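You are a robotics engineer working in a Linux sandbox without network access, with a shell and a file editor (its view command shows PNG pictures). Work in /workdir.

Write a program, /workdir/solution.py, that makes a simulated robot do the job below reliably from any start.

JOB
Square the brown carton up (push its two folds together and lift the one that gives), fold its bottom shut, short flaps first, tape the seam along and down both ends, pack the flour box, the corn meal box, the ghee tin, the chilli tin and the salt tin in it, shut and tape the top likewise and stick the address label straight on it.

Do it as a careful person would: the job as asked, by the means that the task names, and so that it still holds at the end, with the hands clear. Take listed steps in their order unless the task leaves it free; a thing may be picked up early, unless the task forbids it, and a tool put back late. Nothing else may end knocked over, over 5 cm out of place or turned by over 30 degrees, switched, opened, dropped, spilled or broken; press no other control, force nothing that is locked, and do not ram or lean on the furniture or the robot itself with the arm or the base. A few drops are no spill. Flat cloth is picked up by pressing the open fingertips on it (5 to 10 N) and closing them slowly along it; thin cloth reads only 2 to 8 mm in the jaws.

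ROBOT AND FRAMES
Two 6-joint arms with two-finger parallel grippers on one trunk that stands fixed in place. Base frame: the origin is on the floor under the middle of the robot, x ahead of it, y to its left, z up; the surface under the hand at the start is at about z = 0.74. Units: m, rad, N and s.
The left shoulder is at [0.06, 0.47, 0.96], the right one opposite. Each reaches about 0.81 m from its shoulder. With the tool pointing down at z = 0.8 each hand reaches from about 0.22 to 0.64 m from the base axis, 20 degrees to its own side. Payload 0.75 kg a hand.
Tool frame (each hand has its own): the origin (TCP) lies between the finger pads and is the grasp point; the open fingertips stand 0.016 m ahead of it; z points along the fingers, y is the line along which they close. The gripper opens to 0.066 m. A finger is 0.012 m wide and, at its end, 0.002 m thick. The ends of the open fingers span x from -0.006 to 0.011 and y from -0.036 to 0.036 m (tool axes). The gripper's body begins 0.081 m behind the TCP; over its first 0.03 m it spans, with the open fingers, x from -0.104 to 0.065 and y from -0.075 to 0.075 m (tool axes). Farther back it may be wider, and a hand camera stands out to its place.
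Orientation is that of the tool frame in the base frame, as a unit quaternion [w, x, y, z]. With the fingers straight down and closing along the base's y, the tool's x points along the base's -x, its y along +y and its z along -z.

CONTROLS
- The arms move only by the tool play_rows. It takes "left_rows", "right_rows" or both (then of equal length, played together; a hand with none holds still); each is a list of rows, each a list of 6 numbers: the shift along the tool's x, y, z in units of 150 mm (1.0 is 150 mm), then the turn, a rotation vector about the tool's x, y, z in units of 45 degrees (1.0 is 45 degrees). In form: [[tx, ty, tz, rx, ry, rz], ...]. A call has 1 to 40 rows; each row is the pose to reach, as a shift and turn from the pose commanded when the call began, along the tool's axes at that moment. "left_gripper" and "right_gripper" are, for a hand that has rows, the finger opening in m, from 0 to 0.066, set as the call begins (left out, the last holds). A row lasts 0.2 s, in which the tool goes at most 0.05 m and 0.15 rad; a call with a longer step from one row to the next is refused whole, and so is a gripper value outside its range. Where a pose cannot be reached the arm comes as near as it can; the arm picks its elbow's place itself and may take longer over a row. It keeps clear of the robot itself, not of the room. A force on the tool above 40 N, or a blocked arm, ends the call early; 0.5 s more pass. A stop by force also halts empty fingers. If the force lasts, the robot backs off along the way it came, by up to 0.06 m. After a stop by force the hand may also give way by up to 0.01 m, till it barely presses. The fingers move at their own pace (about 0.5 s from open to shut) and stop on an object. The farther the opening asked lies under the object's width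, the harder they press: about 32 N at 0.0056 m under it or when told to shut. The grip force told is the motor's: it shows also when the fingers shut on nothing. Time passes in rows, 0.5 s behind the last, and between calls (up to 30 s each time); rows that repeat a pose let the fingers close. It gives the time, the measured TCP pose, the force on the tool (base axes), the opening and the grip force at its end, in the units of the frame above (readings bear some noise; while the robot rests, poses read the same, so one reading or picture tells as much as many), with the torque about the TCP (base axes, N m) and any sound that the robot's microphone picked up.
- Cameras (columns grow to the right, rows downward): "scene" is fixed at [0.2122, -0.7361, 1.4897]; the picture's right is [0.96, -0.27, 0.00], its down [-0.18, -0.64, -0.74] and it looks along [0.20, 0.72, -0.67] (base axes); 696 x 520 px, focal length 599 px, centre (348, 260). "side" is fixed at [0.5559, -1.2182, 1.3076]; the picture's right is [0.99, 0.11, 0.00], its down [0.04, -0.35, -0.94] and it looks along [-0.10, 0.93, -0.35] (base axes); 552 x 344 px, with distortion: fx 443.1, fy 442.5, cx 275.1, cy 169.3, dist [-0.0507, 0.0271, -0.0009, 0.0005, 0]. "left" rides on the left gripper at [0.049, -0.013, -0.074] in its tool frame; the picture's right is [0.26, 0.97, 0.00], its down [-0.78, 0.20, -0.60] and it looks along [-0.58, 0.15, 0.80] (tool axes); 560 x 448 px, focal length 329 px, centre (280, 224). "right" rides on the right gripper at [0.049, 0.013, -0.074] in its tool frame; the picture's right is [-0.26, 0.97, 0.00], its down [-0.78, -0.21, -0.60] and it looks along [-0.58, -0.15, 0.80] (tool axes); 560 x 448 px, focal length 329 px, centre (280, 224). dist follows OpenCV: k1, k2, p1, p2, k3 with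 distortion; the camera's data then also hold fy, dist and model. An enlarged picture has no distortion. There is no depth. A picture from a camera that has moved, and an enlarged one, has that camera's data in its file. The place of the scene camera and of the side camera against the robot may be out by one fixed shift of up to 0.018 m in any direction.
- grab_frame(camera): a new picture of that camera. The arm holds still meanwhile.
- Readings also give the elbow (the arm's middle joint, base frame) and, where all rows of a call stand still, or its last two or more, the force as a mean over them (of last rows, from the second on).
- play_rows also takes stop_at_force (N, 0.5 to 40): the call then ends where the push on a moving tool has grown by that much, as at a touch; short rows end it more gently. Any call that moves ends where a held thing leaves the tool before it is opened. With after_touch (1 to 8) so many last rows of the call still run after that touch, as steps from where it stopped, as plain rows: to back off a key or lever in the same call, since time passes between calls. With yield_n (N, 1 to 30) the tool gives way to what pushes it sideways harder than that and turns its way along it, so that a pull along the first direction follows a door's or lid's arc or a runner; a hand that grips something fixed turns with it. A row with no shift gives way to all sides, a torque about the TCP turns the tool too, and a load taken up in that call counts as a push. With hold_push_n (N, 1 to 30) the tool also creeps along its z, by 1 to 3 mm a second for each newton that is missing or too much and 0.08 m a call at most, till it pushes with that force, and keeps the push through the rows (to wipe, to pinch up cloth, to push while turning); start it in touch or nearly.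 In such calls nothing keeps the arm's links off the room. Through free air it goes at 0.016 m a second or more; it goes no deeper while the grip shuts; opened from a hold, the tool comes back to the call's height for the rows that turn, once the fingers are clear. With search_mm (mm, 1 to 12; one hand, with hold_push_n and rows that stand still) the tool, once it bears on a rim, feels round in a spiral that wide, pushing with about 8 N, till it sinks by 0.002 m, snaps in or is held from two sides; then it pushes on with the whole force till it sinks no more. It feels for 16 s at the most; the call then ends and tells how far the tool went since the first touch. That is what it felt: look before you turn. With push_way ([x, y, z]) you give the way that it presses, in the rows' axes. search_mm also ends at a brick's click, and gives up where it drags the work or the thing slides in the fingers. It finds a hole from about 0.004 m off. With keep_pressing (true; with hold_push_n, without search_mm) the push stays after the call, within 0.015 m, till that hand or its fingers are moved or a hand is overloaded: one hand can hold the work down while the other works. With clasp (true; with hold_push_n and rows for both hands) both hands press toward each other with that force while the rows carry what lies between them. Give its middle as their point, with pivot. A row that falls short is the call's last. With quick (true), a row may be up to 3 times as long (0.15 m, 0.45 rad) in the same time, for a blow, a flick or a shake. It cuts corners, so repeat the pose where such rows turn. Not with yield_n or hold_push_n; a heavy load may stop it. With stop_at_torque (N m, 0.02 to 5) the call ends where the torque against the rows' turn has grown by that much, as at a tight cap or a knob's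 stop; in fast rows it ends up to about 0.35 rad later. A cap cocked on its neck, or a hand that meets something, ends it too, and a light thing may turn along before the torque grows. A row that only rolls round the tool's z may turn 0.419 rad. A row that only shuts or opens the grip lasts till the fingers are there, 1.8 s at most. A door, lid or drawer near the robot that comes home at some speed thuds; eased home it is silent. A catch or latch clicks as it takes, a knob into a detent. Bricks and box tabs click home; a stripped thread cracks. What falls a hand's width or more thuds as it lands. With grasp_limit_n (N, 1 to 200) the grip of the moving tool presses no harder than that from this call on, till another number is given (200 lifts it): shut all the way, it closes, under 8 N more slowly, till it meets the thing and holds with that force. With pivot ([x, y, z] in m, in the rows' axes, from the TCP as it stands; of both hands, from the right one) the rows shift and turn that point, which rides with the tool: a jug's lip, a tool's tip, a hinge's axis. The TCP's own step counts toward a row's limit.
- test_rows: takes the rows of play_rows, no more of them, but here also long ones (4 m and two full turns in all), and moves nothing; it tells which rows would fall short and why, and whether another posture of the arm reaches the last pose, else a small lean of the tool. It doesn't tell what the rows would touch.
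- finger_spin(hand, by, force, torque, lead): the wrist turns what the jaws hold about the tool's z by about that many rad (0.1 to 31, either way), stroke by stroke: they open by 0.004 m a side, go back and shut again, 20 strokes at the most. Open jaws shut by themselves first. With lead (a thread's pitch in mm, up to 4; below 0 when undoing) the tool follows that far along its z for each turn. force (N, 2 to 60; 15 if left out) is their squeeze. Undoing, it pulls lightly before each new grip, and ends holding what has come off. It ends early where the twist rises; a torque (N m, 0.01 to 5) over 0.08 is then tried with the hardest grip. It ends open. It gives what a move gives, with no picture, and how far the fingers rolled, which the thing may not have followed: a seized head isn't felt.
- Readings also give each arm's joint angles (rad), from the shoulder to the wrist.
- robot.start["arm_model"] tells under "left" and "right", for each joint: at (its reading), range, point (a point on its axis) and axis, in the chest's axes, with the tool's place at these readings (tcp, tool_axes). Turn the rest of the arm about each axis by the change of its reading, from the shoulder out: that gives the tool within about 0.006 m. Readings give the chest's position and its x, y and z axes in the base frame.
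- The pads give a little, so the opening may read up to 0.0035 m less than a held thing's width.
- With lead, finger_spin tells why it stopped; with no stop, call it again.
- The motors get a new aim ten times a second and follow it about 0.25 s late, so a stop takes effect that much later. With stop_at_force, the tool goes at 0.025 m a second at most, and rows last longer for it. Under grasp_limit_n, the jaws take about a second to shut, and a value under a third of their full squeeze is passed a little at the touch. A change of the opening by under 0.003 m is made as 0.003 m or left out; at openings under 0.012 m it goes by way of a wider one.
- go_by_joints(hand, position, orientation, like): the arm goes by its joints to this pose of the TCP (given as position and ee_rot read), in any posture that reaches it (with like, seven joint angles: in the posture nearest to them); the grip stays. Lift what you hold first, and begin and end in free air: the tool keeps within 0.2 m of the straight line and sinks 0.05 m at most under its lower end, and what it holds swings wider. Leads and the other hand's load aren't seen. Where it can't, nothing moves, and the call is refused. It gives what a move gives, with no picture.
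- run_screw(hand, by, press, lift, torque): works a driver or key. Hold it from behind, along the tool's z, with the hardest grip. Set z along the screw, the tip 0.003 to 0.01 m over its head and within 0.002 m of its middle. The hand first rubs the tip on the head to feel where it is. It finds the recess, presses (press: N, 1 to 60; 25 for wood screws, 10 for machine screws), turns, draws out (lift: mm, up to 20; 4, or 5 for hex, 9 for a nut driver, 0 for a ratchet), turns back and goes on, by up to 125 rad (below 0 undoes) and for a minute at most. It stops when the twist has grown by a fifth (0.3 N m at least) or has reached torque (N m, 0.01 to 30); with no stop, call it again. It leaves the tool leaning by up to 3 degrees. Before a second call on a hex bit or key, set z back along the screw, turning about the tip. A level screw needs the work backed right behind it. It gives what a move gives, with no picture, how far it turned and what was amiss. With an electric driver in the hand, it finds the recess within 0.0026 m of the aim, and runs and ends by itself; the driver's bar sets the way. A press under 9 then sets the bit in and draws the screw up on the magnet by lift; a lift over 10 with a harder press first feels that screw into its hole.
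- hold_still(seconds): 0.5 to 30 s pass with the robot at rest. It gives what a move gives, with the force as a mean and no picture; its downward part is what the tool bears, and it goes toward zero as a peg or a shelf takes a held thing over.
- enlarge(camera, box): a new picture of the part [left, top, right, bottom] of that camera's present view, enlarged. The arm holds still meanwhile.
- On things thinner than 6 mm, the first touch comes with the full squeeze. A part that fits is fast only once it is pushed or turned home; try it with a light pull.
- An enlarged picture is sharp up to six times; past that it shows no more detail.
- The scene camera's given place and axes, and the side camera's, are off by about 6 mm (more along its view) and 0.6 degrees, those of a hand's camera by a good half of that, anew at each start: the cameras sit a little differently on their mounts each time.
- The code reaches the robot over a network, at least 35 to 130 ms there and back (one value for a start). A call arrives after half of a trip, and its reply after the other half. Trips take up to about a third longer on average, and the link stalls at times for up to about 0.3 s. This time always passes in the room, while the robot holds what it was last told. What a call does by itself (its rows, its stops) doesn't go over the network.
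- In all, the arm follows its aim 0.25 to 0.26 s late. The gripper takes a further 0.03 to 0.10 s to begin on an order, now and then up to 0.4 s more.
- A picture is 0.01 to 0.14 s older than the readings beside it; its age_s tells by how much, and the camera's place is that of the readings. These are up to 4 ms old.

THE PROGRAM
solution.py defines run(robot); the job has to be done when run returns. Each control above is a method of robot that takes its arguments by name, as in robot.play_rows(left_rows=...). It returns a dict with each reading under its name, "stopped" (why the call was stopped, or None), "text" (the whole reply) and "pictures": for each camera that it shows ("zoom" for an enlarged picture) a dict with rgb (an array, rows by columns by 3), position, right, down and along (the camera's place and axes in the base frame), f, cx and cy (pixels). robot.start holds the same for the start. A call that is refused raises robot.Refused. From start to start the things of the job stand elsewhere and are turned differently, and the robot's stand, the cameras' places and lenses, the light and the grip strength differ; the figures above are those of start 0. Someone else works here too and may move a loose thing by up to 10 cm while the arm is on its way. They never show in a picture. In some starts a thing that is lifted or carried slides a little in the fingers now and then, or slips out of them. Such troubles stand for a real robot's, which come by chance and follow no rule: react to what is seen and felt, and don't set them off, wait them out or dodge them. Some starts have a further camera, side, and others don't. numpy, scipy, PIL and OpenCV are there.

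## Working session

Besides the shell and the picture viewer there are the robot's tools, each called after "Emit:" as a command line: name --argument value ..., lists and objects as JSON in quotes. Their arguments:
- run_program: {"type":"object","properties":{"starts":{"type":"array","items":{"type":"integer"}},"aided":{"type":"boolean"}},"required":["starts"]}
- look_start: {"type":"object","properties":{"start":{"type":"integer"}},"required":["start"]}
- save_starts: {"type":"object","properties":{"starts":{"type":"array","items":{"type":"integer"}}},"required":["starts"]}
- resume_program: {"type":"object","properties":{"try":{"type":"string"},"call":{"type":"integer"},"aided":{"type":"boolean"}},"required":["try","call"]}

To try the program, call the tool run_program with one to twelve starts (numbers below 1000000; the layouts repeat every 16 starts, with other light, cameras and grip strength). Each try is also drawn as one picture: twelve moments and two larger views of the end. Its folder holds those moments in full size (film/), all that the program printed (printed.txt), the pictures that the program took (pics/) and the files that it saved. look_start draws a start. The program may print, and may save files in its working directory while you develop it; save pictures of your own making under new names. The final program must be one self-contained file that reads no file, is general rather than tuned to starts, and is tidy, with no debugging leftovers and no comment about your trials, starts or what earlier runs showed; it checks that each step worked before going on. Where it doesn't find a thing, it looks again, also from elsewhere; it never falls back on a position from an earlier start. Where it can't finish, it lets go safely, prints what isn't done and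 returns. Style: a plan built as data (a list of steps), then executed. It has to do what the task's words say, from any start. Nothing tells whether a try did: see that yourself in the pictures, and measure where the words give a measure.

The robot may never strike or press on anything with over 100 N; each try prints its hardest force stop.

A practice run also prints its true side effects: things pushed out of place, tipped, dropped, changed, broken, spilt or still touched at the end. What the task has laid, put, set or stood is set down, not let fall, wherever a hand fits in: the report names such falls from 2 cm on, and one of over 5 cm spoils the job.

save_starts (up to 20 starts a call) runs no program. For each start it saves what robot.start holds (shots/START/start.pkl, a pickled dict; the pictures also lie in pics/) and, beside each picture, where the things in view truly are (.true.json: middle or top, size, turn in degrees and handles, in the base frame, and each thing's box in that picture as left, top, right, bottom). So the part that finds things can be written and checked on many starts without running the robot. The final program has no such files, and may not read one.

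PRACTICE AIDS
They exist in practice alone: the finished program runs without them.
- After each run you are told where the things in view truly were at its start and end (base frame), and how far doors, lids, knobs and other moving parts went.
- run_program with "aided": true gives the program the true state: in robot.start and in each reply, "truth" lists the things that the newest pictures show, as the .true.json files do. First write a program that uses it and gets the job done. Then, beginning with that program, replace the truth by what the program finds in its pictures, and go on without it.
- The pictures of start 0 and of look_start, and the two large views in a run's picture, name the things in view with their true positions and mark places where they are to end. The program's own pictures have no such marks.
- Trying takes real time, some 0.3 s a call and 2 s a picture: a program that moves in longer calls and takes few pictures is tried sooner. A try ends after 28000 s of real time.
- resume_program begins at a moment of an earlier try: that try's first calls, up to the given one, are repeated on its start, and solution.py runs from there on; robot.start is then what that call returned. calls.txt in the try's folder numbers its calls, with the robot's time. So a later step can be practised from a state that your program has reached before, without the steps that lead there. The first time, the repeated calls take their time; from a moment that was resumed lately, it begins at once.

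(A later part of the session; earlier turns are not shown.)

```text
truly, at the start (base frame, m): brown carton middle [0.469, 0.184, 0.742], turned -81.0 degrees; flour box middle [0.587, 0.405, 0.761], turned 154.0 degrees; brown carton inside top [0.425, 0.177, 0.818], turned -81.0 degrees; corn meal box middle [0.614, 0.588, 0.761], turned 156.0 degrees; ghee tin middle [0.444, 0.489, 0.761], turned -97.0 degrees; chilli tin middle [0.46, 0.574, 0.758], turned 103.0 degrees; salt tin middle [0.392, 0.374, 0.758], turned 94.0 degrees; address label middle [0.637, -0.327, 0.815], turned -85.0 degrees; brown carton back bottom flap middle [0.404, 0.022, 0.751], turned to 0.0 degrees (shut 90.0, open 0.0); brown carton right bottom flap middle [0.412, -0.007, 0.744], turned to -0.0 degrees (shut 90.0, open 0.0); brown carton front bottom flap middle [0.382, 0.17, 0.742], turned to 0.0 degrees (shut 90.0, open 0.0); brown carton left bottom flap middle [0.381, 0.201, 0.748], turned to 0.0 degrees (shut 90.0, open 0.0); brown carton back wall middle [0.492, 0.035, 0.751], turned to 178.0 degrees (shut 90.0, open 0.0); brown carton right wall middle [0.496, 0.005, 0.744], turned to 2.0 degrees (shut 90.0, open 0.0); brown carton left wall middle [0.465, 0.213, 0.748], turned to 2.0 degrees (shut 90.0, open 0.0); brown carton back top flap middle [0.58, 0.049, 0.751], turned to 0.0 degrees (shut 90.0, open 0.0)
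truly, at the end (base frame, m): brown carton middle [0.343, -0.051, 0.792], turned 155.0 degrees; flour box middle [0.33, 0.044, 0.768], turned 156.0 degrees; brown carton inside top [0.376, 0.019, 0.748], turned 155.0 degrees; corn meal box middle [0.33, 0.047, 0.81], turned -25.0 degrees; ghee tin middle [0.41, -0.045, 0.768], turned -173.0 degrees; chilli tin middle [0.444, 0.024, 0.765], turned 106.0 degrees; salt tin middle [0.388, 0.015, 0.764], turned 85.0 degrees; address label middle [0.358, -0.007, 0.845], turned -114.0 degrees; brown carton back top flap middle [0.386, 0.057, 0.843], turned to 90.3 degrees (shut 90.0, open 0.0); brown carton right top flap middle [0.311, 0.051, 0.839], turned to 90.0 degrees (shut 90.0, open 0.0); brown carton back wall middle [0.403, 0.091, 0.792], turned to 92.6 degrees (shut 90.0, open 0.0); brown carton right wall middle [0.276, 0.066, 0.792], turned to 87.4 degrees (shut 90.0, open 0.0); brown carton front top flap middle [0.36, -0.016, 0.843], turned to 90.3 degrees (shut 90.0, open 0.0); brown carton left top flap middle [0.434, -0.01, 0.839], turned to 90.0 degrees (shut 90.0, open 0.0); brown carton right bottom flap middle [0.311, 0.051, 0.745], turned to 89.7 degrees (shut 90.0, open 0.0); brown carton back bottom flap middle [0.386, 0.057, 0.742], turned to 90.0 degrees (shut 90.0, open 0.0)
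truly, parts that move: brown carton back bottom flap turns from 90 (shut) to 0 (open) degrees: 0 at the start, -1.9 to 90.3 on the way, 90 at the end; brown carton right bottom flap turns from 90 (shut) to 0 (open) degrees: -0 at the start, -0 to 149.1 on the way, 89.7 at the end; brown carton front bottom flap turns from 90 (shut) to 0 (open) degrees: 0 at the start, 0 to 90.3 on the way, 90 at the end; brown carton left bottom flap turns from 90 (shut) to 0 (open) degrees: 0 at the start, 0 to 146.6 on the way, 89.7 at the end; brown carton back wall turns from 90 (shut) to 0 (open) degrees: 178 at the start, 45 to 178 on the way, 92.6 at the end; brown carton right wall turns from 90 (shut) to 0 (open) degrees: 2 at the start, 2 to 135 on the way, 87.4 at the end; brown carton left wall turns from 90 (shut) to 0 (open) degrees: 2 at the start, 2 to 98.3 on the way, 87.4 at the end; brown carton back top flap turns from 90 (shut) to 0 (open) degrees: 0 at the start, -104.3 to 90.3 on the way, 90.3 at the end

start 76: the program ran to its end; ended at 1454 s after 714 calls; force stops 0; side effects: none; picture: runs/117_start76/film.png
truly, at the start (base frame, m): flour box middle [0.501, 0.315, 0.761], turned -61.0 degrees; brown carton inside top [0.47, 0.132, 0.818], turned -170.0 degrees; corn meal box middle [0.394, 0.485, 0.761], turned 35.0 degrees; ghee tin middle [0.35, 0.37, 0.761], turned 138.0 degrees; chilli tin middle [0.609, 0.354, 0.758], turned -66.0 degrees; salt tin middle [0.268, 0.235, 0.758], turned 142.0 degrees; address label middle [0.428, -0.421, 0.815], turned -100.0 degrees; brown carton left bottom flap middle [0.492, 0.177, 0.748], turned to 0.0 degrees (shut 90.0, open 0.0); brown carton front bottom flap middle [0.462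, 0.175, 0.742], turned to 0.0 degrees (shut 90.0, open 0.0); brown carton back top flap middle [0.346, -0.026, 0.751], turned to 0.0 degrees (shut 90.0, open 0.0); brown carton right top flap middle [0.316, -0.028, 0.744], turned to -0.0 degrees (shut 90.0, open 0.0); brown carton back wall middle [0.33, 0.061, 0.751], turned to 178.0 degrees (shut 90.0, open 0.0); brown carton back bottom flap middle [0.314, 0.149, 0.751], turned to 0.0 degrees (shut 90.0, open 0.0); brown carton left wall middle [0.508, 0.093, 0.748], turned to 2.0 degrees (shut 90.0, open 0.0); brown carton front top flap middle [0.494, 0.001, 0.742], turned to 0.0 degrees (shut 90.0, open 0.0); brown carton left top flap middle [0.523, 0.01, 0.748], turned to 0.0 degrees (shut 90.0, open 0.0)
truly, at the end (base frame, m): brown carton middle [0.335, -0.037, 0.792], turned 160.0 degrees; flour box middle [0.312, 0.056, 0.81], turned -20.0 degrees; brown carton inside top [0.361, 0.035, 0.748], turned 160.0 degrees; corn meal box middle [0.313, 0.056, 0.768], turned 160.0 degrees; ghee tin middle [0.398, -0.025, 0.768], turned 87.0 degrees; chilli tin middle [0.427, 0.047, 0.765], turned -34.0 degrees; salt tin middle [0.374, 0.035, 0.764], turned 129.0 degrees; address label middle [0.346, 0.008, 0.845], turned -109.0 degrees; label feeder middle [0.454, -0.425, 0.777], turned -100.0 degrees; brown carton back top flap middle [0.368, 0.073, 0.843], turned to 90.3 degrees (shut 90.0, open 0.0); brown carton back wall middle [0.381, 0.109, 0.792], turned to 92.3 degrees (shut 90.0, open 0.0); brown carton right top flap middle [0.294, 0.06, 0.839], turned to 90.0 degrees (shut 90.0, open 0.0); red tape gun middle [0.519, -0.265, 0.769], turned -17.0 degrees; brown carton right wall middle [0.258,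 0.072, 0.792], turned to 87.7 degrees (shut 90.0, open 0.0); brown carton front top flap middle [0.348, -0.001, 0.843], turned to 90.3 degrees (shut 90.0, open 0.0); brown carton left top flap middle [0.422, 0.011, 0.839], turned to 90.0 degrees (shut 90.0, open 0.0)
truly, parts that move: brown carton left bottom flap turns from 90 (shut) to 0 (open) degrees: 0 at the start, 0 to 148.3 on the way, 89.7 at the end; brown carton front bottom flap turns from 90 (shut) to 0 (open) degrees: 0 at the start, -0.1 to 90.4 on the way, 90 at the end; brown carton back top flap turns from 90 (shut) to 0 (open) degrees: 0 at the start, -105.8 to 90.3 on the way, 90.3 at the end; brown carton right top flap turns from 90 (shut) to 0 (open) degrees: -0 at the start, -102.7 to 95.6 on the way, 90 at the end; brown carton back wall turns from 90 (shut) to 0 (open) degrees: 178 at the start, 45 to 178 on the way, 92.3 at the end; brown carton back bottom flap turns from 90 (shut) to 0 (open) degrees: 0 at the start, -2.1 to 90.4 on the way, 90 at the end; brown carton left wall turns from 90 (shut) to 0 (open) degrees: 2 at the start, 2 to 97.9 on the way, 87.7 at the end; brown carton front top flap turns from 90 (shut) to 0 (open) degrees: 0 at the start, -105 to 90.3 on the way, 90.3 at the end

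start 77: the program ran to its end; ended at 1474 s after 710 calls; force stops 0; side effects: none; picture: runs/117_start77/film.png
truly, at the start (base frame, m): brown carton middle [0.486, 0.102, 0.742], turned -93.0 degrees; flour box middle [0.455, 0.362, 0.761], turned -10.0 degrees; brown carton inside top [0.441, 0.105, 0.818], turned -93.0 degrees; corn meal box middle [0.602, 0.507, 0.761], turned -128.0 degrees; ghee tin middle [0.462, 0.255, 0.761], turned 111.0 degrees; chilli tin middle [0.333, 0.277, 0.758], turned 100.0 degrees; salt tin middle [0.327, 0.361, 0.758], turned 57.0 degrees; address label middle [0.602, -0.427, 0.815], turned -113.0 degrees; brown carton back bottom flap middle [0.388, -0.042, 0.751], turned to 0.0 degrees (shut 90.0, open 0.0); brown carton right bottom flap middle [0.39, -0.072, 0.744], turned to -0.0 degrees (shut 90.0, open 0.0); brown carton front bottom flap middle [0.397, 0.107, 0.742], turned to 0.0 degrees (shut 90.0, open 0.0); brown carton left bottom flap middle [0.403, 0.137, 0.748], turned to 0.0 degrees (shut 90.0, open 0.0); brown carton back wall middle [0.477, -0.047, 0.751], turned to 178.0 degrees (shut 90.0, open 0.0); brown carton left wall middle [0.487, 0.132, 0.748], turned to 2.0 degrees (shut 90.0, open 0.0); brown carton back top flap middle [0.565, -0.053, 0.751], turned to 0.0 degrees (shut 90.0, open 0.0); brown carton right top flap middle [0.56, -0.083, 0.744], turned to -0.0 degrees (shut 90.0, open 0.0)
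truly, at the end (base frame, m): brown carton middle [0.348, -0.042, 0.792], turned 160.0 degrees; flour box middle [0.326, 0.051, 0.768], turned 160.0 degrees; brown carton inside top [0.375, 0.03, 0.748], turned 160.0 degrees; corn meal box middle [0.324, 0.054, 0.81], turned -20.0 degrees; ghee tin middle [0.41, -0.025, 0.768], turned 64.0 degrees; chilli tin middle [0.448, 0.033, 0.765], turned 122.0 degrees; salt tin middle [0.394, 0.028, 0.764], turned 63.0 degrees; address label middle [0.36, 0.002, 0.845], turned -112.0 degrees; red tape gun middle [0.461, -0.231, 0.769], turned -8.0 degrees; brown carton back top flap middle [0.384, 0.068, 0.843], turned to 90.3 degrees (shut 90.0, open 0.0); brown carton right top flap middle [0.309, 0.056, 0.839], turned to 90.0 degrees (shut 90.0, open 0.0); brown carton back wall middle [0.397, 0.103, 0.792], turned to 91.7 degrees (shut 90.0, open 0.0); brown carton right wall middle [0.272, 0.068, 0.792], turned to 88.3 degrees (shut 90.0, open 0.0); brown carton front top flap middle [0.361, -0.006, 0.843], turned to 90.3 degrees (shut 90.0, open 0.0); brown carton left top flap middle [0.437, 0.006, 0.839], turned to 90.0 degrees (shut 90.0, open 0.0); brown carton back bottom flap middle [0.384, 0.068, 0.742], turned to 90.0 degrees (shut 90.0, open 0.0)
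truly, parts that move: brown carton back bottom flap turns from 90 (shut) to 0 (open) degrees: 0 at the start, -2 to 90.4 on the way, 90 at the end; brown carton right bottom flap turns from 90 (shut) to 0 (open) degrees: -0 at the start, -0 to 147.5 on the way, 89.7 at the end; brown carton front bottom flap turns from 90 (shut) to 0 (open) degrees: 0 at the start, 0 to 90.4 on the way, 90 at the end; brown carton left bottom flap turns from 90 (shut) to 0 (open) degrees: 0 at the start, 0 to 150.1 on the way, 89.7 at the end; brown carton back wall turns from 90 (shut) to 0 (open) degrees: 178 at the start, 45 to 178 on the way, 91.7 at the end; brown carton left wall turns from 90 (shut) to 0 (open) degrees: 2 at the start, 2 to 98.1 on the way, 88.3 at the end; brown carton back top flap turns from 90 (shut) to 0 (open) degrees: 0 at the start, -107.3 to 90.3 on the way, 90.3 at the end; brown carton right top flap turns from 90 (shut) to 0 (open) degrees: -0 at the start, -104.1 to 95.5 on the way, 90 at the end

start 78: the program ran to its end; ended at 1509 s after 736 calls; force stops 1, the hardest at 40 N; side effects: none; picture: runs/117_start78/film.png
truly, at the start (base frame, m): brown carton middle [0.52, 0.205, 0.742], turned -90.0 degrees; flour box middle [0.652, 0.369, 0.761], turned -37.0 degrees; brown carton inside top [0.475, 0.205, 0.818], turned -90.0 degrees; corn meal box middle [0.653, 0.546, 0.761], turned 9.0 degrees; ghee tin middle [0.374, 0.515, 0.761], turned 85.0 degrees; chilli tin middle [0.564, 0.565, 0.758], turned 38.0 degrees; salt tin middle [0.346, 0.404, 0.758], turned 89.0 degrees; address label middle [0.625, -0.31, 0.815], turned -90.0 degrees; brown carton back bottom flap middle [0.431, 0.055, 0.751],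 turned to 0.0 degrees (shut 90.0, open 0.0); brown carton right bottom flap middle [0.435, 0.025, 0.744], turned to -0.0 degrees (shut 90.0, open 0.0); brown carton back wall middle [0.52, 0.055, 0.751], turned to 178.0 degrees (shut 90.0, open 0.0); brown carton right wall middle [0.52, 0.025, 0.744], turned to 2.0 degrees (shut 90.0, open 0.0); brown carton front bottom flap middle [0.431, 0.205, 0.742], turned to 0.0 degrees (shut 90.0, open 0.0); brown carton left bottom flap middle [0.435, 0.235, 0.748], turned to 0.0 degrees (shut 90.0, open 0.0); red tape gun middle [0.534, -0.151, 0.769], turned 10.0 degrees; brown carton right top flap middle [0.605, 0.025, 0.744], turned to -0.0 degrees (shut 90.0, open 0.0)
truly, at the end (base frame, m): brown carton middle [0.346, -0.043, 0.792], turned 155.0 degrees; flour box middle [0.332, 0.053, 0.768], turned -23.0 degrees; brown carton inside top [0.378, 0.026, 0.748], turned 155.0 degrees; corn meal box middle [0.328, 0.049, 0.81], turned 156.0 degrees; ghee tin middle [0.407, -0.03, 0.768], turned 6.0 degrees; chilli tin middle [0.441, 0.029, 0.765], turned 11.0 degrees; salt tin middle [0.393, 0.024, 0.764], turned 77.0 degrees; address label middle [0.36, -0.001, 0.845], turned -115.0 degrees; brown carton back top flap middle [0.388, 0.064, 0.843], turned to 90.3 degrees (shut 90.0, open 0.0); brown carton right top flap middle [0.313, 0.057, 0.839], turned to 89.9 degrees (shut 90.0, open 0.0); brown carton back wall middle [0.404, 0.099, 0.792], turned to 92.3 degrees (shut 90.0, open 0.0); brown carton right wall middle [0.278, 0.072, 0.792], turned to 87.7 degrees (shut 90.0, open 0.0); brown carton front top flap middle [0.362, -0.009, 0.843], turned to 90.3 degrees (shut 90.0, open 0.0); red tape gun middle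 [0.531, -0.146, 0.769], turned -6.0 degrees; brown carton left top flap middle [0.437, -0.002, 0.839], turned to 90.0 degrees (shut 90.0, open 0.0); brown carton right bottom flap middle [0.313, 0.057, 0.745], turned to 89.7 degrees (shut 90.0, open 0.0)
truly, parts that move: brown carton back bottom flap turns from 90 (shut) to 0 (open) degrees: 0 at the start, -2.2 to 90.4 on the way, 90 at the end; brown carton right bottom flap turns from 90 (shut) to 0 (open) degrees: -0 at the start, -0 to 144.8 on the way, 89.7 at the end; brown carton back wall turns from 90 (shut) to 0 (open) degrees: 178 at the start, 45 to 178 on the way, 92.3 at the end; brown carton right wall turns from 90 (shut) to 0 (open) degrees: 2 at the start, 2 to 135 on the way, 87.7 at the end; brown carton front bottom flap turns from 90 (shut) to 0 (open) degrees: 0 at the start, 0 to 90.3 on the way, 90 at the end; brown carton left bottom flap turns from 90 (shut) to 0 (open) degrees: 0 at the start, 0 to 150 on the way, 89.7 at the end; brown carton right top flap turns from 90 (shut) to 0 (open) degrees: -0 at the start, -103.4 to 95.3 on the way, 89.9 at the end; brown carton left wall turns from 90 (shut) to 0 (open) degrees: 2 at the start, 2 to 96.5 on the way, 87.7 at the end

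start 79: the program ran to its end; ended at 1323 s after 664 calls; force stops 4, the hardest at 49 N; side effects: none; picture: runs/117_start79/film.png
truly, at the start (base frame, m): brown carton middle [0.384, 0.122, 0.742], turned -64.0 degrees; flour box middle [0.608, 0.331, 0.761], turned -108.0 degrees; brown carton inside top [0.344, 0.102, 0.818], turned -64.0 degrees; corn meal box middle [0.592, 0.47, 0.761], turned -7.0 degrees; ghee tin middle [0.478, 0.466, 0.761], turned 96.0 degrees; chilli tin middle [0.363, 0.296, 0.758], turned -109.0 degrees; salt tin middle [0.333, 0.382, 0.758], turned 98.0 degrees; address label middle [0.491, -0.431, 0.815], turned -87.0 degrees; brown carton front bottom flap middle [0.304, 0.082, 0.742], turned to 0.0 degrees (shut 90.0, open 0.0); brown carton left bottom flap middle [0.294, 0.111, 0.748], turned to 0.0 degrees (shut 90.0, open 0.0); brown carton back bottom flap middle [0.371, -0.052, 0.751], turned to 0.0 degrees (shut 90.0, open 0.0); brown carton right bottom flap middle [0.387, -0.077, 0.744], turned to -0.0 degrees (shut 90.0, open 0.0); brown carton left wall middle [0.37, 0.149, 0.748], turned to 2.0 degrees (shut 90.0, open 0.0); brown carton back wall middle [0.45, -0.012, 0.751], turned to 178.0 degrees (shut 90.0, open 0.0); brown carton right wall middle [0.464, -0.04, 0.744], turned to 2.0 degrees (shut 90.0, open 0.0); brown carton left top flap middle [0.446, 0.187, 0.748], turned to 0.0 degrees (shut 90.0, open 0.0)
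truly, at the end (base frame, m): brown carton middle [0.549, -0.114, 0.792], turned 170.0 degrees; flour box middle [0.506, -0.025, 0.81], turned -9.0 degrees; brown carton inside top [0.562, -0.038, 0.748], turned 170.0 degrees; corn meal box middle [0.509, -0.026, 0.768], turned -9.0 degrees; ghee tin middle [0.62, -0.092, 0.768], turned 47.0 degrees; chilli tin middle [0.627, -0.01, 0.765], turned -60.0 degrees; salt tin middle [0.578, -0.036, 0.764], turned 109.0 degrees; address label middle [0.491, -0.431, 0.815], turned -87.0 degrees; brown carton right top flap middle [0.492, -0.025, 0.839], turned to 89.9 degrees (shut 90.0, open 0.0); red tape gun middle [0.462, -0.23, 0.769], turned 4.0 degrees; brown carton front top flap middle [0.556, -0.077, 0.843], turned to 90.2 degrees (shut 90.0, open 0.0); brown carton right wall middle [0.454, -0.02, 0.792], turned to 87.7 degrees (shut 90.0, open 0.0); brown carton back top flap middle [0.563, 0.001, 0.843], turned to 90.2 degrees (shut 90.0, open 0.0); brown carton right bottom flap middle [0.492, -0.025, 0.745], turned to 89.7 degrees (shut 90.0, open 0.0); brown carton left top flap middle [0.627, -0.051, 0.839], turned to 89.9 degrees (shut 90.0, open 0.0); brown carton front bottom flap middle [0.556, -0.077, 0.742], turned to 90.0 degrees (shut 90.0, open 0.0)
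truly, parts that move: brown carton front bottom flap turns from 90 (shut) to 0 (open) degrees: 0 at the start, 0 to 90.3 on the way, 90 at the end; brown carton left bottom flap turns from 90 (shut) to 0 (open) degrees: 0 at the start, 0 to 147 on the way, 89.7 at the end; brown carton back bottom flap turns from 90 (shut) to 0 (open) degrees: 0 at the start, -1.5 to 90.4 on the way, 90 at the end; brown carton right bottom flap turns from 90 (shut) to 0 (open) degrees: -0 at the start, -0.1 to 147.9 on the way, 89.7 at the end; brown carton left wall turns from 90 (shut) to 0 (open) degrees: 2 at the start, 2 to 97.4 on the way, 87.7 at the end; brown carton back wall turns from 90 (shut) to 0 (open) degrees: 178 at the start, 45 to 178 on the way, 92.3 at the end; brown carton right wall turns from 90 (shut) to 0 (open) degrees: 2 at the start, 2 to 135 on the way, 87.7 at the end; brown carton left top flap turns from 90 (shut) to 0 (open) degrees: 0 at the start, -103.6 to 129.9 on the way, 89.9 at the end
EXC ['carry_out', 'tape_top', 'shift_box'] the box could not be brought to a good place

start 80: the program ran to its end; ended at 1548 s after 758 calls; force stops 0; side effects: none; picture: runs/117_start80/film.png
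truly, at the start (base frame, m): brown carton middle [0.462, 0.106, 0.742], turned -84.0 degrees; flour box middle [0.452, 0.278, 0.761], turned -101.0 degrees; brown carton inside top [0.418, 0.102, 0.818], turned -84.0 degrees; corn meal box middle [0.575, 0.474, 0.761], turned -98.0 degrees; ghee tin middle [0.455, 0.432, 0.761], turned 67.0 degrees; chilli tin middle [0.633, 0.325, 0.758], turned 168.0 degrees; salt tin middle [0.328, 0.259, 0.758], turned -134.0 degrees; address label middle [0.528, -0.42, 0.815], turned -88.0 degrees; brown carton back bottom flap middle [0.39, -0.052, 0.751], turned to 0.0 degrees (shut 90.0, open 0.0); brown carton right bottom flap middle [0.397, -0.082, 0.744], turned to -0.0 degrees (shut 90.0, open 0.0); brown carton back wall middle [0.478, -0.043, 0.751], turned to 178.0 degrees (shut 90.0, open 0.0); brown carton front bottom flap middle [0.374, 0.097, 0.742], turned to 0.0 degrees (shut 90.0, open 0.0); brown carton left bottom flap middle [0.375, 0.127, 0.748], turned to 0.0 degrees (shut 90.0, open 0.0); brown carton left wall middle [0.459, 0.136, 0.748], turned to 2.0 degrees (shut 90.0, open 0.0); brown carton back top flap middle [0.567, -0.033, 0.751], turned to 0.0 degrees (shut 90.0, open 0.0); red tape gun middle [0.459, -0.231, 0.769], turned 7.0 degrees
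truly, at the end (base frame, m): brown carton middle [0.328, -0.032, 0.792], turned 160.0 degrees; flour box middle [0.309, 0.066, 0.768], turned -20.0 degrees; brown carton inside top [0.355, 0.04, 0.748], turned 160.0 degrees; corn meal box middle [0.301, 0.065, 0.81], turned -21.0 degrees; ghee tin middle [0.393, -0.023, 0.768], turned -3.0 degrees; chilli tin middle [0.423, 0.052, 0.765], turned -157.0 degrees; salt tin middle [0.372, 0.041, 0.764], turned -136.0 degrees; address label middle [0.343, 0.011, 0.845], turned -110.0 degrees; brown carton back top flap middle [0.363, 0.078, 0.843], turned to 90.2 degrees (shut 90.0, open 0.0); red tape gun middle [0.459, -0.231, 0.769], turned -9.0 degrees; brown carton back wall middle [0.376, 0.114, 0.792], turned to 92.2 degrees (shut 90.0, open 0.0); brown carton right top flap middle [0.288, 0.066, 0.839], turned to 89.9 degrees (shut 90.0, open 0.0); label feeder middle [0.554, -0.419, 0.777], turned -88.0 degrees; brown carton right wall middle [0.252, 0.078, 0.792], turned to 87.8 degrees (shut 90.0, open 0.0); brown carton front top flap middle [0.341, 0.004, 0.843], turned to 90.2 degrees (shut 90.0, open 0.0); brown carton left top flap middle [0.416, 0.015, 0.839], turned to 89.9 degrees (shut 90.0, open 0.0)
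truly, parts that move: brown carton back bottom flap turns from 90 (shut) to 0 (open) degrees: 0 at the start, -2 to 90.4 on the way, 90 at the end; brown carton right bottom flap turns from 90 (shut) to 0 (open) degrees: -0 at the start, -0 to 145.8 on the way, 89.7 at the end; brown carton back wall turns from 90 (shut) to 0 (open) degrees: 178 at the start, 45 to 178 on the way, 92.2 at the end; brown carton front bottom flap turns from 90 (shut) to 0 (open) degrees: 0 at the start, 0 to 90.3 on the way, 90 at the end; brown carton left bottom flap turns from 90 (shut) to 0 (open) degrees: 0 at the start, 0 to 149.6 on the way, 89.7 at the end; brown carton left wall turns from 90 (shut) to 0 (open) degrees: 2 at the start, 2 to 98.7 on the way, 87.8 at the end; brown carton back top flap turns from 90 (shut) to 0 (open) degrees: 0 at the start, -102.3 to 90.3 on the way, 90.2 at the end; brown carton left top flap turns from 90 (shut) to 0 (open) degrees: 0 at the start, -100.3 to 129 on the way, 89.9 at the end

start 81: the program ran to its end; ended at 1311 s after 673 calls; force stops 0; side effects: none; picture: runs/117_start81/film.png
truly, at the start (base frame, m): brown carton middle [0.376, 0.085, 0.742], turned -91.0 degrees; flour box middle [0.62, 0.308, 0.761], turned -93.0 degrees; brown carton inside top [0.332, 0.086, 0.818], turned -91.0 degrees; corn meal box middle [0.731, 0.371, 0.761], turned 6.0 degrees; ghee tin middle [0.624, 0.458, 0.761], turned 84.0 degrees; chilli tin middle [0.559, 0.208, 0.758], turned 151.0 degrees; salt tin middle [0.461, 0.404, 0.758], turned -81.0 degrees; address label middle [0.534, -0.435, 0.815], turned -112.0 degrees; brown carton back wall middle [0.375, -0.065, 0.751], turned to 178.0 degrees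 (shut 90.0, open 0.0); brown carton back bottom flap middle [0.286, -0.064, 0.751], turned to 0.0 degrees (shut 90.0, open 0.0); brown carton right wall middle [0.374, -0.095, 0.744], turned to 2.0 degrees (shut 90.0, open 0.0); brown carton right bottom flap middle [0.289, -0.094, 0.744], turned to -0.0 degrees (shut 90.0, open 0.0); brown carton back top flap middle [0.463, -0.066, 0.751], turned to 0.0 degrees (shut 90.0, open 0.0); brown carton front bottom flap middle [0.287, 0.086, 0.742], turned to 0.0 degrees (shut 90.0, open 0.0); brown carton left wall middle [0.377, 0.115, 0.748], turned to 2.0 degrees (shut 90.0, open 0.0); brown carton left bottom flap middle [0.292, 0.116, 0.748], turned to 0.0 degrees (shut 90.0, open 0.0)
truly, at the end (base frame, m): brown carton middle [0.358, -0.044, 0.792], turned 160.0 degrees; flour box middle [0.341, 0.049, 0.768], turned -20.0 degrees; brown carton inside top [0.385, 0.028, 0.748], turned 160.0 degrees; corn meal box middle [0.34, 0.047, 0.81], turned 160.0 degrees; ghee tin middle [0.425, -0.035, 0.768], turned 17.0 degrees; chilli tin middle [0.452, 0.037, 0.765], turned -162.0 degrees; salt tin middle [0.4, 0.027, 0.764], turned -88.0 degrees; address label middle [0.374, -0.002, 0.845], turned -111.0 degrees; red tape gun middle [0.481, -0.257, 0.769], turned -14.0 degrees; brown carton back top flap middle [0.398, 0.064, 0.843], turned to 90.3 degrees (shut 90.0, open 0.0); brown carton right top flap middle [0.32, 0.052, 0.839], turned to 90.0 degrees (shut 90.0, open 0.0); brown carton back wall middle [0.411, 0.1, 0.792], turned to 90.2 degrees (shut 90.0, open 0.0); brown carton right wall middle [0.284, 0.065, 0.792], turned to 89.8 degrees (shut 90.0, open 0.0); label feeder middle [0.559, -0.444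, 0.777], turned -113.0 degrees; brown carton front top flap middle [0.371, -0.009, 0.843], turned to 90.3 degrees (shut 90.0, open 0.0); brown carton left top flap middle [0.449, 0.004, 0.839], turned to 90.0 degrees (shut 90.0, open 0.0)
truly, parts that move: brown carton back wall turns from 90 (shut) to 0 (open) degrees: 178 at the start, 45 to 178 on the way, 90.2 at the end; brown carton back bottom flap turns from 90 (shut) to 0 (open) degrees: 0 at the start, -2.1 to 90.6 on the way, 90 at the end; brown carton right wall turns from 90 (shut) to 0 (open) degrees: 2 at the start, 2 to 135 on the way, 89.8 at the end; brown carton right bottom flap turns from 90 (shut) to 0 (open) degrees: -0 at the start, -0 to 146.1 on the way, 89.7 at the end; brown carton back top flap turns from 90 (shut) to 0 (open) degrees: 0 at the start, -104.5 to 90.3 on the way, 90.3 at the end; brown carton front bottom flap turns from 90 (shut) to 0 (open) degrees: 0 at the start, 0 to 90.6 on the way, 90 at the end; brown carton left wall turns from 90 (shut) to 0 (open) degrees: 2 at the start, 2 to 135 on the way, 89.8 at the end; brown carton left bottom flap turns from 90 (shut) to 0 (open) degrees: 0 at the start, 0 to 149.7 on the way, 89.7 at the end

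start 84: the program ran to its end; ended at 1362 s after 685 calls; force stops 0; side effects: none; picture: runs/117_start84/film.png
truly, at the start (base frame, m): brown carton middle [0.47, 0.155, 0.742], turned -90.0 degrees; flour box middle [0.654, 0.399, 0.761], turned -104.0 degrees; brown carton inside top [0.425, 0.155, 0.818], turned -90.0 degrees; corn meal box middle [0.58, 0.515, 0.761], turned 138.0 degrees; ghee tin middle [0.398, 0.312, 0.761], turned 114.0 degrees; chilli tin middle [0.397, 0.517, 0.758], turned 169.0 degrees; salt tin middle [0.622, 0.294, 0.758], turned -123.0 degrees; address label middle [0.575, -0.36, 0.815], turned -90.0 degrees; brown carton back bottom flap middle [0.381, 0.005, 0.751], turned to 0.0 degrees (shut 90.0, open 0.0); brown carton right bottom flap middle [0.385, -0.025, 0.744], turned to -0.0 degrees (shut 90.0, open 0.0); brown carton left bottom flap middle [0.385, 0.185, 0.748], turned to 0.0 degrees (shut 90.0, open 0.0); brown carton back wall middle [0.47, 0.005, 0.751], turned to 178.0 degrees (shut 90.0, open 0.0); brown carton right wall middle [0.47, -0.025, 0.744], turned to 2.0 degrees (shut 90.0, open 0.0); brown carton front bottom flap middle [0.381, 0.155, 0.742], turned to 0.0 degrees (shut 90.0, open 0.0); brown carton left wall middle [0.47, 0.185, 0.748], turned to 2.0 degrees (shut 90.0, open 0.0); brown carton left top flap middle [0.555, 0.185, 0.748], turned to 0.0 degrees (shut 90.0, open 0.0)
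truly, at the end (base frame, m): brown carton middle [0.347, -0.044, 0.792], turned 160.0 degrees; flour box middle [0.328, 0.05, 0.81], turned -18.0 degrees; brown carton inside top [0.373, 0.028, 0.748], turned 160.0 degrees; corn meal box middle [0.327, 0.048, 0.768], turned 160.0 degrees; ghee tin middle [0.407, -0.023, 0.768], turned 71.0 degrees; salt tin middle [0.391, 0.026, 0.764], turned -126.0 degrees; address label middle [0.359, 0.001, 0.845], turned -109.0 degrees; brown carton back top flap middle [0.384, 0.065, 0.843], turned to 90.3 degrees (shut 90.0, open 0.0); brown carton back wall middle [0.397, 0.101, 0.792], turned to 90.8 degrees (shut 90.0, open 0.0); brown carton right top flap middle [0.307, 0.052, 0.839], turned to 90.0 degrees (shut 90.0, open 0.0); red tape gun middle [0.483, -0.196, 0.769], turned -5.0 degrees; brown carton right wall middle [0.271, 0.064, 0.792], turned to 89.2 degrees (shut 90.0, open 0.0); brown carton front top flap middle [0.36, -0.008, 0.843], turned to 90.3 degrees (shut 90.0, open 0.0); label feeder middle [0.601, -0.36, 0.777], turned -90.0 degrees; brown carton left top flap middle [0.437, 0.005, 0.839], turned to 90.0 degrees (shut 90.0, open 0.0); brown carton back bottom flap middle [0.384, 0.065, 0.742], turned to 90.0 degrees (shut 90.0, open 0.0)
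truly, parts that move: brown carton back bottom flap turns from 90 (shut) to 0 (open) degrees: 0 at the start, -2 to 90.6 on the way, 90 at the end; brown carton right bottom flap turns from 90 (shut) to 0 (open) degrees: -0 at the start, -0 to 149.7 on the way, 89.7 at the end; brown carton left bottom flap turns from 90 (shut) to 0 (open) degrees: 0 at the start, 0 to 143 on the way, 89.7 at the end; brown carton back wall turns from 90 (shut) to 0 (open) degrees: 178 at the start, 45 to 178 on the way, 90.8 at the end; brown carton right wall turns from 90 (shut) to 0 (open) degrees: 2 at the start, 2 to 135 on the way, 89.2 at the end; brown carton front bottom flap turns from 90 (shut) to 0 (open) degrees: 0 at the start, -2.1 to 90.5 on the way, 90 at the end; brown carton left wall turns from 90 (shut) to 0 (open) degrees: 2 at the start, 2 to 97.2 on the way, 89.2 at the end; brown carton left top flap turns from 90 (shut) to 0 (open) degrees: 0 at the start, -103.1 to 129.8 on the way, 90 at the end

start 85: the program ran to its end; ended at 1358 s after 682 calls; force stops 0; side effects: none; picture: runs/117_start85/film.png
truly, at the start (base frame, m): brown carton middle [0.47, 0.105, 0.742], turned -90.0 degrees; flour box middle [0.597, 0.292, 0.761], turned 114.0 degrees; brown carton inside top [0.425, 0.105, 0.818], turned -90.0 degrees; corn meal box middle [0.585, 0.402, 0.761], turned -109.0 degrees; ghee tin middle [0.396, 0.262, 0.761], turned -10.0 degrees; chilli tin middle [0.403, 0.452, 0.758], turned -39.0 degrees; salt tin middle [0.329, 0.366, 0.758], turned 108.0 degrees; address label middle [0.575, -0.41, 0.815], turned -90.0 degrees; brown carton back bottom flap middle [0.381, -0.045, 0.751], turned to 0.0 degrees (shut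 90.0, open 0.0); brown carton right bottom flap middle [0.385, -0.075, 0.744], turned to -0.0 degrees (shut 90.0, open 0.0); brown carton left bottom flap middle [0.385, 0.135, 0.748], turned to 0.0 degrees (shut 90.0, open 0.0); brown carton front bottom flap middle [0.381, 0.105, 0.742], turned to 0.0 degrees (shut 90.0, open 0.0); brown carton back wall middle [0.47, -0.045, 0.751], turned to 178.0 degrees (shut 90.0, open 0.0); brown carton left wall middle [0.47, 0.135, 0.748], turned to 2.0 degrees (shut 90.0, open 0.0); brown carton left top flap middle [0.555, 0.135, 0.748], turned to 0.0 degrees (shut 90.0, open 0.0); brown carton back top flap middle [0.559, -0.045, 0.751], turned to 0.0 degrees (shut 90.0, open 0.0)
truly, at the end (base frame, m): brown carton middle [0.34, -0.039, 0.792], turned 160.0 degrees; flour box middle [0.321, 0.053, 0.81], turned 160.0 degrees; brown carton inside top [0.367, 0.033, 0.748], turned 160.0 degrees; corn meal box middle [0.321, 0.054, 0.768], turned -20.0 degrees; ghee tin middle [0.406, -0.026, 0.768], turned -60.0 degrees; chilli tin middle [0.434, 0.042, 0.765], turned -16.0 degrees; salt tin middle [0.384, 0.031, 0.764], turned 110.0 degrees; address label middle [0.354, 0.003, 0.845], turned -111.0 degrees; brown carton back top flap middle [0.379, 0.07, 0.843], turned to 90.3 degrees (shut 90.0, open 0.0); brown carton back wall middle [0.392, 0.106, 0.792], turned to 90.5 degrees (shut 90.0, open 0.0); red tape gun middle [0.485, -0.251, 0.769], turned -6.0 degrees; brown carton right top flap middle [0.302, 0.058, 0.839], turned to 90.0 degrees (shut 90.0, open 0.0); brown carton right wall middle [0.266, 0.071, 0.792], turned to 89.5 degrees (shut 90.0, open 0.0); brown carton front top flap middle [0.353, -0.003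, 0.843], turned to 90.3 degrees (shut 90.0, open 0.0); brown carton left top flap middle [0.43, 0.01, 0.839], turned to 90.0 degrees (shut 90.0, open 0.0); label feeder middle [0.601, -0.41, 0.777], turned -90.0 degrees
truly, parts that move: brown carton back bottom flap turns from 90 (shut) to 0 (open) degrees: 0 at the start, -1.9 to 90.8 on the way, 90 at the end; brown carton right bottom flap turns from 90 (shut) to 0 (open) degrees: -0 at the start, -0 to 145.5 on the way, 89.7 at the end; brown carton left bottom flap turns from 90 (shut) to 0 (open) degrees: 0 at the start, 0 to 150.1 on the way, 89.7 at the end; brown carton front bottom flap turns from 90 (shut) to 0 (open) degrees: 0 at the start, 0 to 90.7 on the way, 90 at the end; brown carton back wall turns from 90 (shut) to 0 (open) degrees: 178 at the start, 45 to 178 on the way, 90.5 at the end; brown carton left wall turns from 90 (shut) to 0 (open) degrees: 2 at the start, 2 to 97.3 on the way, 89.5 at the end; brown carton left top flap turns from 90 (shut) to 0 (open) degrees: 0 at the start, -105.6 to 125 on the way, 90 at the end; brown carton back top flap turns from 90 (shut) to 0 (open) degrees: 0 at the start, -109.3 to 90.3 on the way, 90.3 at the end
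```

```bash
cd /workdir/dev; ./sm 117 2>&1 | cut -c1-190 | head -70
```

```text
-- 117_start72 == 16 park (call 677, 1328 s, view 110)
-- 117_start73 == 16 park (call 703, 1405 s, view 115)
 3 STOPPED stopped in row 6 (left hand): the force on the tool passed its limit at 40 N (the readings are from after the 194.8
 3 CHECK FAILED square the carton up
-- 117_start74 == 16 park (call 719, 1425 s, view 119)
-- 117_start75 == 16 park (call 724, 1499 s, view 115)
 7 STOPPED stopped in row 3 (right hand): the force on the tool passed its limit at 52 N (the readings are from after the 420.2
 7 STOPPED stopped in row 3 (right hand): the force on the tool passed its limit at 45 N (the readings are from after the 454.1
 7 STOPPED stopped in row 4 (right hand): the force on the tool passed its limit at 43 N (the readings are from after the 488.1
-- 117_start76 == 16 park (call 712, 1446 s, view 115)
-- 117_start77 == 16 park (call 708, 1466 s, view 114)
-- 117_start78 == 16 park (call 734, 1502 s, view 118)
 7 STOPPED stopped in row 4 (right hand): the force on the tool passed its limit at 40 N (the readings are from after the 696.3
-- 117_start79 == 14 tape the top (call 542, 1064 s, view 95)
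 14 STOPPED stopped in row 3 (right hand): the force on the tool passed its limit at 40 N (the readings are from after the 1158.5
 14 STOPPED stopped in row 3 (right hand): the force on the tool passed its limit at 40 N (the readings are from after the 1160.3
 14 STOPPED stopped in row 3 (right hand): the force on the tool passed its limit at 49 N (the readings are from after the 1164.1
 14 STOPPED stopped in row 3 (right hand): the force on the tool passed its limit at 40 N (the readings are from after the 1165.3
 14 taped? False [0.75 0.55] [84. 83. 90. 90.]
 14 CHECK FAILED tape the top
 14 EXC [('carry_out', 2200), ('tape_top', 1951), ('shift_box', 1641)] Trouble('the box could not be brought to a good place')
-- 117_start80 == 16 park (call 756, 1540 s, view 119)
-- 117_start81 == 16 park (call 671, 1303 s, view 110)
-- 117_start84 == 16 park (call 683, 1354 s, view 110)
-- 117_start85 == 16 park (call 680, 1350 s, view 107)
```

```bash
cd /workdir/dev; ./sec 117_start79 13 190 | tail -8;  ./sec 117_start79 14 190 | head -90
```

```text
 42 0.0 [-1,-1,-2] Bb=90 Bt=-52 C[341,-21,792] y142 t90 Ft=42 L=88 Lb=90 Lt=102 Rt=95
 90 6.3 [-2,-2,-2] Bt=-52 C[341,-22,792] y142 t90 Fb=90 Ft=90 L=88 Lb=90 Lt=90 Rt=90
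 90 4.2 [3,4,-1] Bt=90 C[340,-22,792] y142 t90 Ft=90 L=88 Lt=90 Rb=90 Rt=90
 90 4.4 [3,4,0] Bt=90 C[340,-22,792] y142 t90 Ft=90 L=88 Lt=90 Rb=90 Rt=90
 off Bt=48 C[339,-23,792] y141 t90 Fb=90 Ft=47 L=88 Lt=89 Rt=89
 measure upright [383,36] [141.5 47.1 47.4 90. 89.9 -1.9] 0.93 369 views 93
 box off by [-2,-3] 0.5
 Bt=48 C[339,-23,792] y141 t90 Ft=47 L=88 Lt=89 Rt=89
== 14 tape the top (call 542, 1064 s, view 95)
 watch [382,37] 141.5 0.88 197
 spot tape gun [465,-240] off [0,-3] 0.3
 track tape gun [1,0] -0.1 4 0.91 144 view 96
 shut R lag=[-1,0,2] g=21.9
 gun in hand: handle off [-2,2,2] roller off [-1,4,2] turn [-0.2 -0. 0.7] gap 22
 grip force 24.7
 gun in hand: handle off [2,2,5] roller off [2,3,7] turn [ 0.1 -0.7 0.4] gap 22
 watch [382,37] 141.6 0.92 190
 pressed L lag=[1,-1,3] g=35.2 Bt=90 C[339,-23,792] y141 t90 Ft=90 Lt=90 Rb=90 Rt=90
 box off by [-3,-4] 0.6
 Bt=90 C[339,-23,792] y141 t90 Ft=90 Lt=90 Rb=90 Rt=90
 [-150,50] [-149,36,47] 22 true [-152,43,47] axis [ 0.01 0.98 -0.17] phi 8 box [0,-5] -0.6 F 6
 [-137,22] [-137,4,20] 22 true [-140,12,20] axis [-0.01 0.98 -0.18] phi 4 box [0,-5] -0.6 F 14
 line up: seam -1 0.58 roller 13 miss 9 0.64 view 98
 [-137,22] [-136,5,15] 22 true [-140,3,17] axis [-0.03 0.98 -0.21] phi 4 box [0,-5] -0.6 F 19
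 line up: seam -1 0.59 roller 4 miss -1 0.59 view 99
 [-137,-66] [-138,6,-67] 22 true [-143,4,-66] axis [-0.02 0.97 -0.23] phi -4 box [0,-5] -0.6 F 2
 heard rip 1111.9
 [-122,-66] [-102,3,-69] 23 true [-122,2,-73] axis [-0.02 0.98 -0.21] phi -0 box [1,-5] -0.6 F 18
 [-122,-62] [-102,5,-68] 23 true [-124,3,-72] axis [-0.01 0.98 -0.2 ] phi 0 box [1,-5] -0.6 F 14
 [-122,-58] [-102,4,-63] 23 true [-123,2,-67] axis [-0.03 0.98 -0.21] phi 0 box [1,-5] -0.6 F 15
 heard rip 1114.2
 [-122,-54] [-102,5,-59] 23 true [-123,3,-63] axis [-0.03 0.98 -0.21] phi 1 box [1,-5] -0.6 F 13
 [-122,-50] [-102,4,-56] 23 true [-123,3,-59] axis [-0.01 0.98 -0.21] phi 2 box [1,-5] -0.6 F 14
 [-122,-46] [-101,3,-51] 23 true [-124,2,-55] axis [-0.02 0.98 -0.21] phi 3 box [1,-5] -0.6 F 14
 heard snap, rip 1116.6
 [-122,-42] [-102,3,-46] 23 true [-122,1,-50] axis [-0.03 0.98 -0.21] phi 2 box [1,-5] -0.6 F 14
 [-122,-38] [-102,3,-43] 23 true [-123,2,-47] axis [-0.03 0.98 -0.21] phi 3 box [1,-5] -0.6 F 15
 [-122,-34] [-102,4,-40] 23 true [-125,2,-42] axis [-0.01 0.98 -0.21] phi 5 box [1,-5] -0.6 F 14
 heard rip 1118.9
 [-122,-30] [-102,5,-35] 23 true [-122,3,-39] axis [-0.02 0.98 -0.21] phi 5 box [1,-5] -0.6 F 14
 [-122,-26] [-101,5,-31] 23 true [-124,3,-33] axis [-0.02 0.98 -0.21] phi 6 box [1,-5] -0.6 F 15
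 [-122,-22] [-101,5,-28] 23 true [-122,3,-29] axis [-0.03 0.98 -0.21] phi 6 box [1,-5] -0.6 F 14
 [-122,-18] [-101,5,-25] 23 true [-125,3,-28] axis [-0.01 0.98 -0.21] phi 7 box [1,-5] -0.6 F 14
 [-122,-14] [-101,4,-21] 23 true [-124,2,-22] axis [-0.03 0.98 -0.21] phi 8 box [1,-5] -0.6 F 15
 heard rip 1122.9
 [-122,-10] [-101,4,-15] 23 true [-122,3,-17] axis [-0.02 0.98 -0.21] phi 8 box [1,-5] -0.6 F 14
 [-122,-6] [-101,5,-13] 23 true [-124,3,-15] axis [-0.01 0.98 -0.21] phi 8 box [1,-5] -0.6 F 14
 [-124,-6] [-123,4,-11] 22 true [-130,4,-12] axis [-0.02 0.98 -0.21] phi 5 box [1,-5] -0.6 F 10
 [-88,32] [-85,-4,29] 22 true [-90,-3,28] axis [-0.02 0.98 -0.21] phi 12 box [1,-5] -0.6 F 11
 line up: seam -1 0.6 roller -4 miss 0 0.66 view 100
 [-88,26] [-87,-5,26] 22 true [-94,-7,25] axis [-0.02 0.97 -0.22] phi 13 box [1,-5] -0.6 F 5
 heard rip 1130.5
 [-88,16] [-87,-4,16] 22 true [-93,-5,15] axis [ 0.01 0.98 -0.22] phi 12 box [1,-5] -0.6 F 12
 [-85,16] [-87,-4,15] 22 true [-91,-5,15] axis [-0.01 0.98 -0.22] phi 12 box [1,-5] -0.6 F 6
 heard rip 1133.0
 [-60,16] [-64,-1,15] 22 true [-70,-1,15] axis [ 0. 0.98 -0.21] phi 13 box [1,-5] -0.6 F 9
 beside L lag=[-2,-1,-1] g=50.4 Bb=90 Bt=90 C[339,-23,792] y141 t90 Ft=90 Lt=90 Rt=90
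 box off by [-2,-4] 0.6
 Bb=90 Bt=90 C[339,-23,792] y141 t90 Ft=90 Lt=90 Rt=90
 heard rip, rip 1145.8
 [-4,16] [-7,-3,15] 22 true [-13,-4,15] axis [ 0. 0.97 -0.22] phi 13 box [0,-5] -0.6 F 12
 heard rip, rip 1148.8
 [52,16] [50,-3,15] 22 true [44,-2,15] axis [-0.01 0.98 -0.21] phi 12 box [0,-5] -0.6 F 11
 heard rip, rip 1151.8
 [110,16] [118,2,7] 22 true [113,3,7] axis [ 0.02 0.98 -0.21] phi 11 box [0,-5] -0.6 F 15
 [116,24] [114,-3,21] 22 true [111,-3,21] axis [-0.01 0.98 -0.22] phi 12 box [0,-5] -0.6 F 12
 [136,-9] [135,-4,-6] 22 true [131,-4,-4] axis [-0.24 0.96 -0.12] phi 56 box [0,-5] -0.6 F 5
 STOPPED stopped in row 3 (right hand): the force on the tool passed its limit at 40 N (the readings are from after the 1158.5
 [124,-9] [128,1,-38] 22 true [123,2,-36] axis [-0.23 0.97 -0.09] phi 57 box [0,-5] -0.6 F 22
 STOPPED stopped in row 3 (right hand): the force on the tool passed its limit at 40 N (the readings are from after the 1160.3
 away R lag=[0,0,0] g=21.7 Bb=90 Bt=90 C[339,-23,792] y141 t90 Ft=90 Lt=90 Rt=90
 gun in hand: handle off [3,2,1] roller off [3,2,5] turn [ 0.2 -1.4 0. ] gap 22
 STOPPED stopped in row 3 (right hand): the force on the tool passed its limit at 49 N (the readings are from after the 1164.1
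 STOPPED stopped in row 3 (right hand): the force on the tool passed its limit at 40 N (the readings are from after the 1165.3
 heard snap 1174.0
 gun down R lag=[-3,-13,-13] g=21.8
 gun in hand: handle off [1,2,1] roller off [1,3,-14] turn [-1.2 5.1 0.5] gap 22
 spot tape gun [462,-241] off [0,-11] -3.9
 measure upright [367,30] [140.4 84.1 90.3 90. 90. 0.1] 0.08 31 views 101
 measure upright [573,-19] [194. 83.9 83.2 90. 90. -0.9] 0.83 228 views 101
 box off by [-1,-3] 1.0
 Bt=90 C[596,-92,792] y-167 t90 Ft=90 Rb=90 Rt=90
 taped? False [0.75 0.55] [84. 83. 90. 90.]
 CHECK FAILED tape the top
 ANCHOR left [-3,2,-44]
 clasp L lag=[2,3,-1] g=66.0 R lag=[4,-6,-1] g=65.8 Bb=90 Bt=90 C[596,-90,792] y-166 t90 Fb=90 Ft=90 Lt=90 Rt=90
 over L lag=[17,21,-4] g=66.0 R lag=[-2,-5,-4] g=65.8 Bb=90 Bt=90 C[574,-94,792] y-180 t90 Fb=90 Ft=90 Rb=90 Rt=90
 down L lag=[17,21,-5] g=66.0 R lag=[-2,-5,-4] g=65.8 Bb=90 Bt=90 C[574,-94,792] y-180 t90 Fb=90 Ft=90 Rb=90 Rt=90
 measure upright [362,42] [147.2 83.8 82.3 90. 90. 0. ] 0.05 18 views 103
 measure upright [568,-19] [180.9 83.6 81.2 90. 90. -1.2] 0.83 263 views 103
 box off by [-2,-5] 0.9
 Bt=90 C[574,-94,792] y-180 t90 Ft=90 Rb=90 Rt=90
 clasp L lag=[1,1,-1] g=66.0 R lag=[0,-3,-1] g=65.8 Bb=90 Bt=90 C[574,-92,792] y-179 t90 Fb=90 Ft=90 Lt=90 Rb=90 Rt=90
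 over L lag=[17,20,-5] g=66.0 R lag=[-3,-7,-3] g=65.8 Bb=90 Bt=90 C[558,-106,792] y174 t90 Fb=90 Ft=90 Rb=90 Rt=90
 down L lag=[19,19,-5] g=66.0 R lag=[-3,-7,-3] g=65.8 Bb=90 Bt=90 C[558,-106,792] y174 t90 Fb=90 Ft=90 Rb=90 Rt=90
 measure upright [352,36] [150.2 82. 82. 90. 90. -0. ] 0.06 21 views 105
 measure upright [561,-32] [174.2 88.3 81.7 90. 90. -1.1] 0.81 260 views 105
 box off by [-2,-3] 0.2
```

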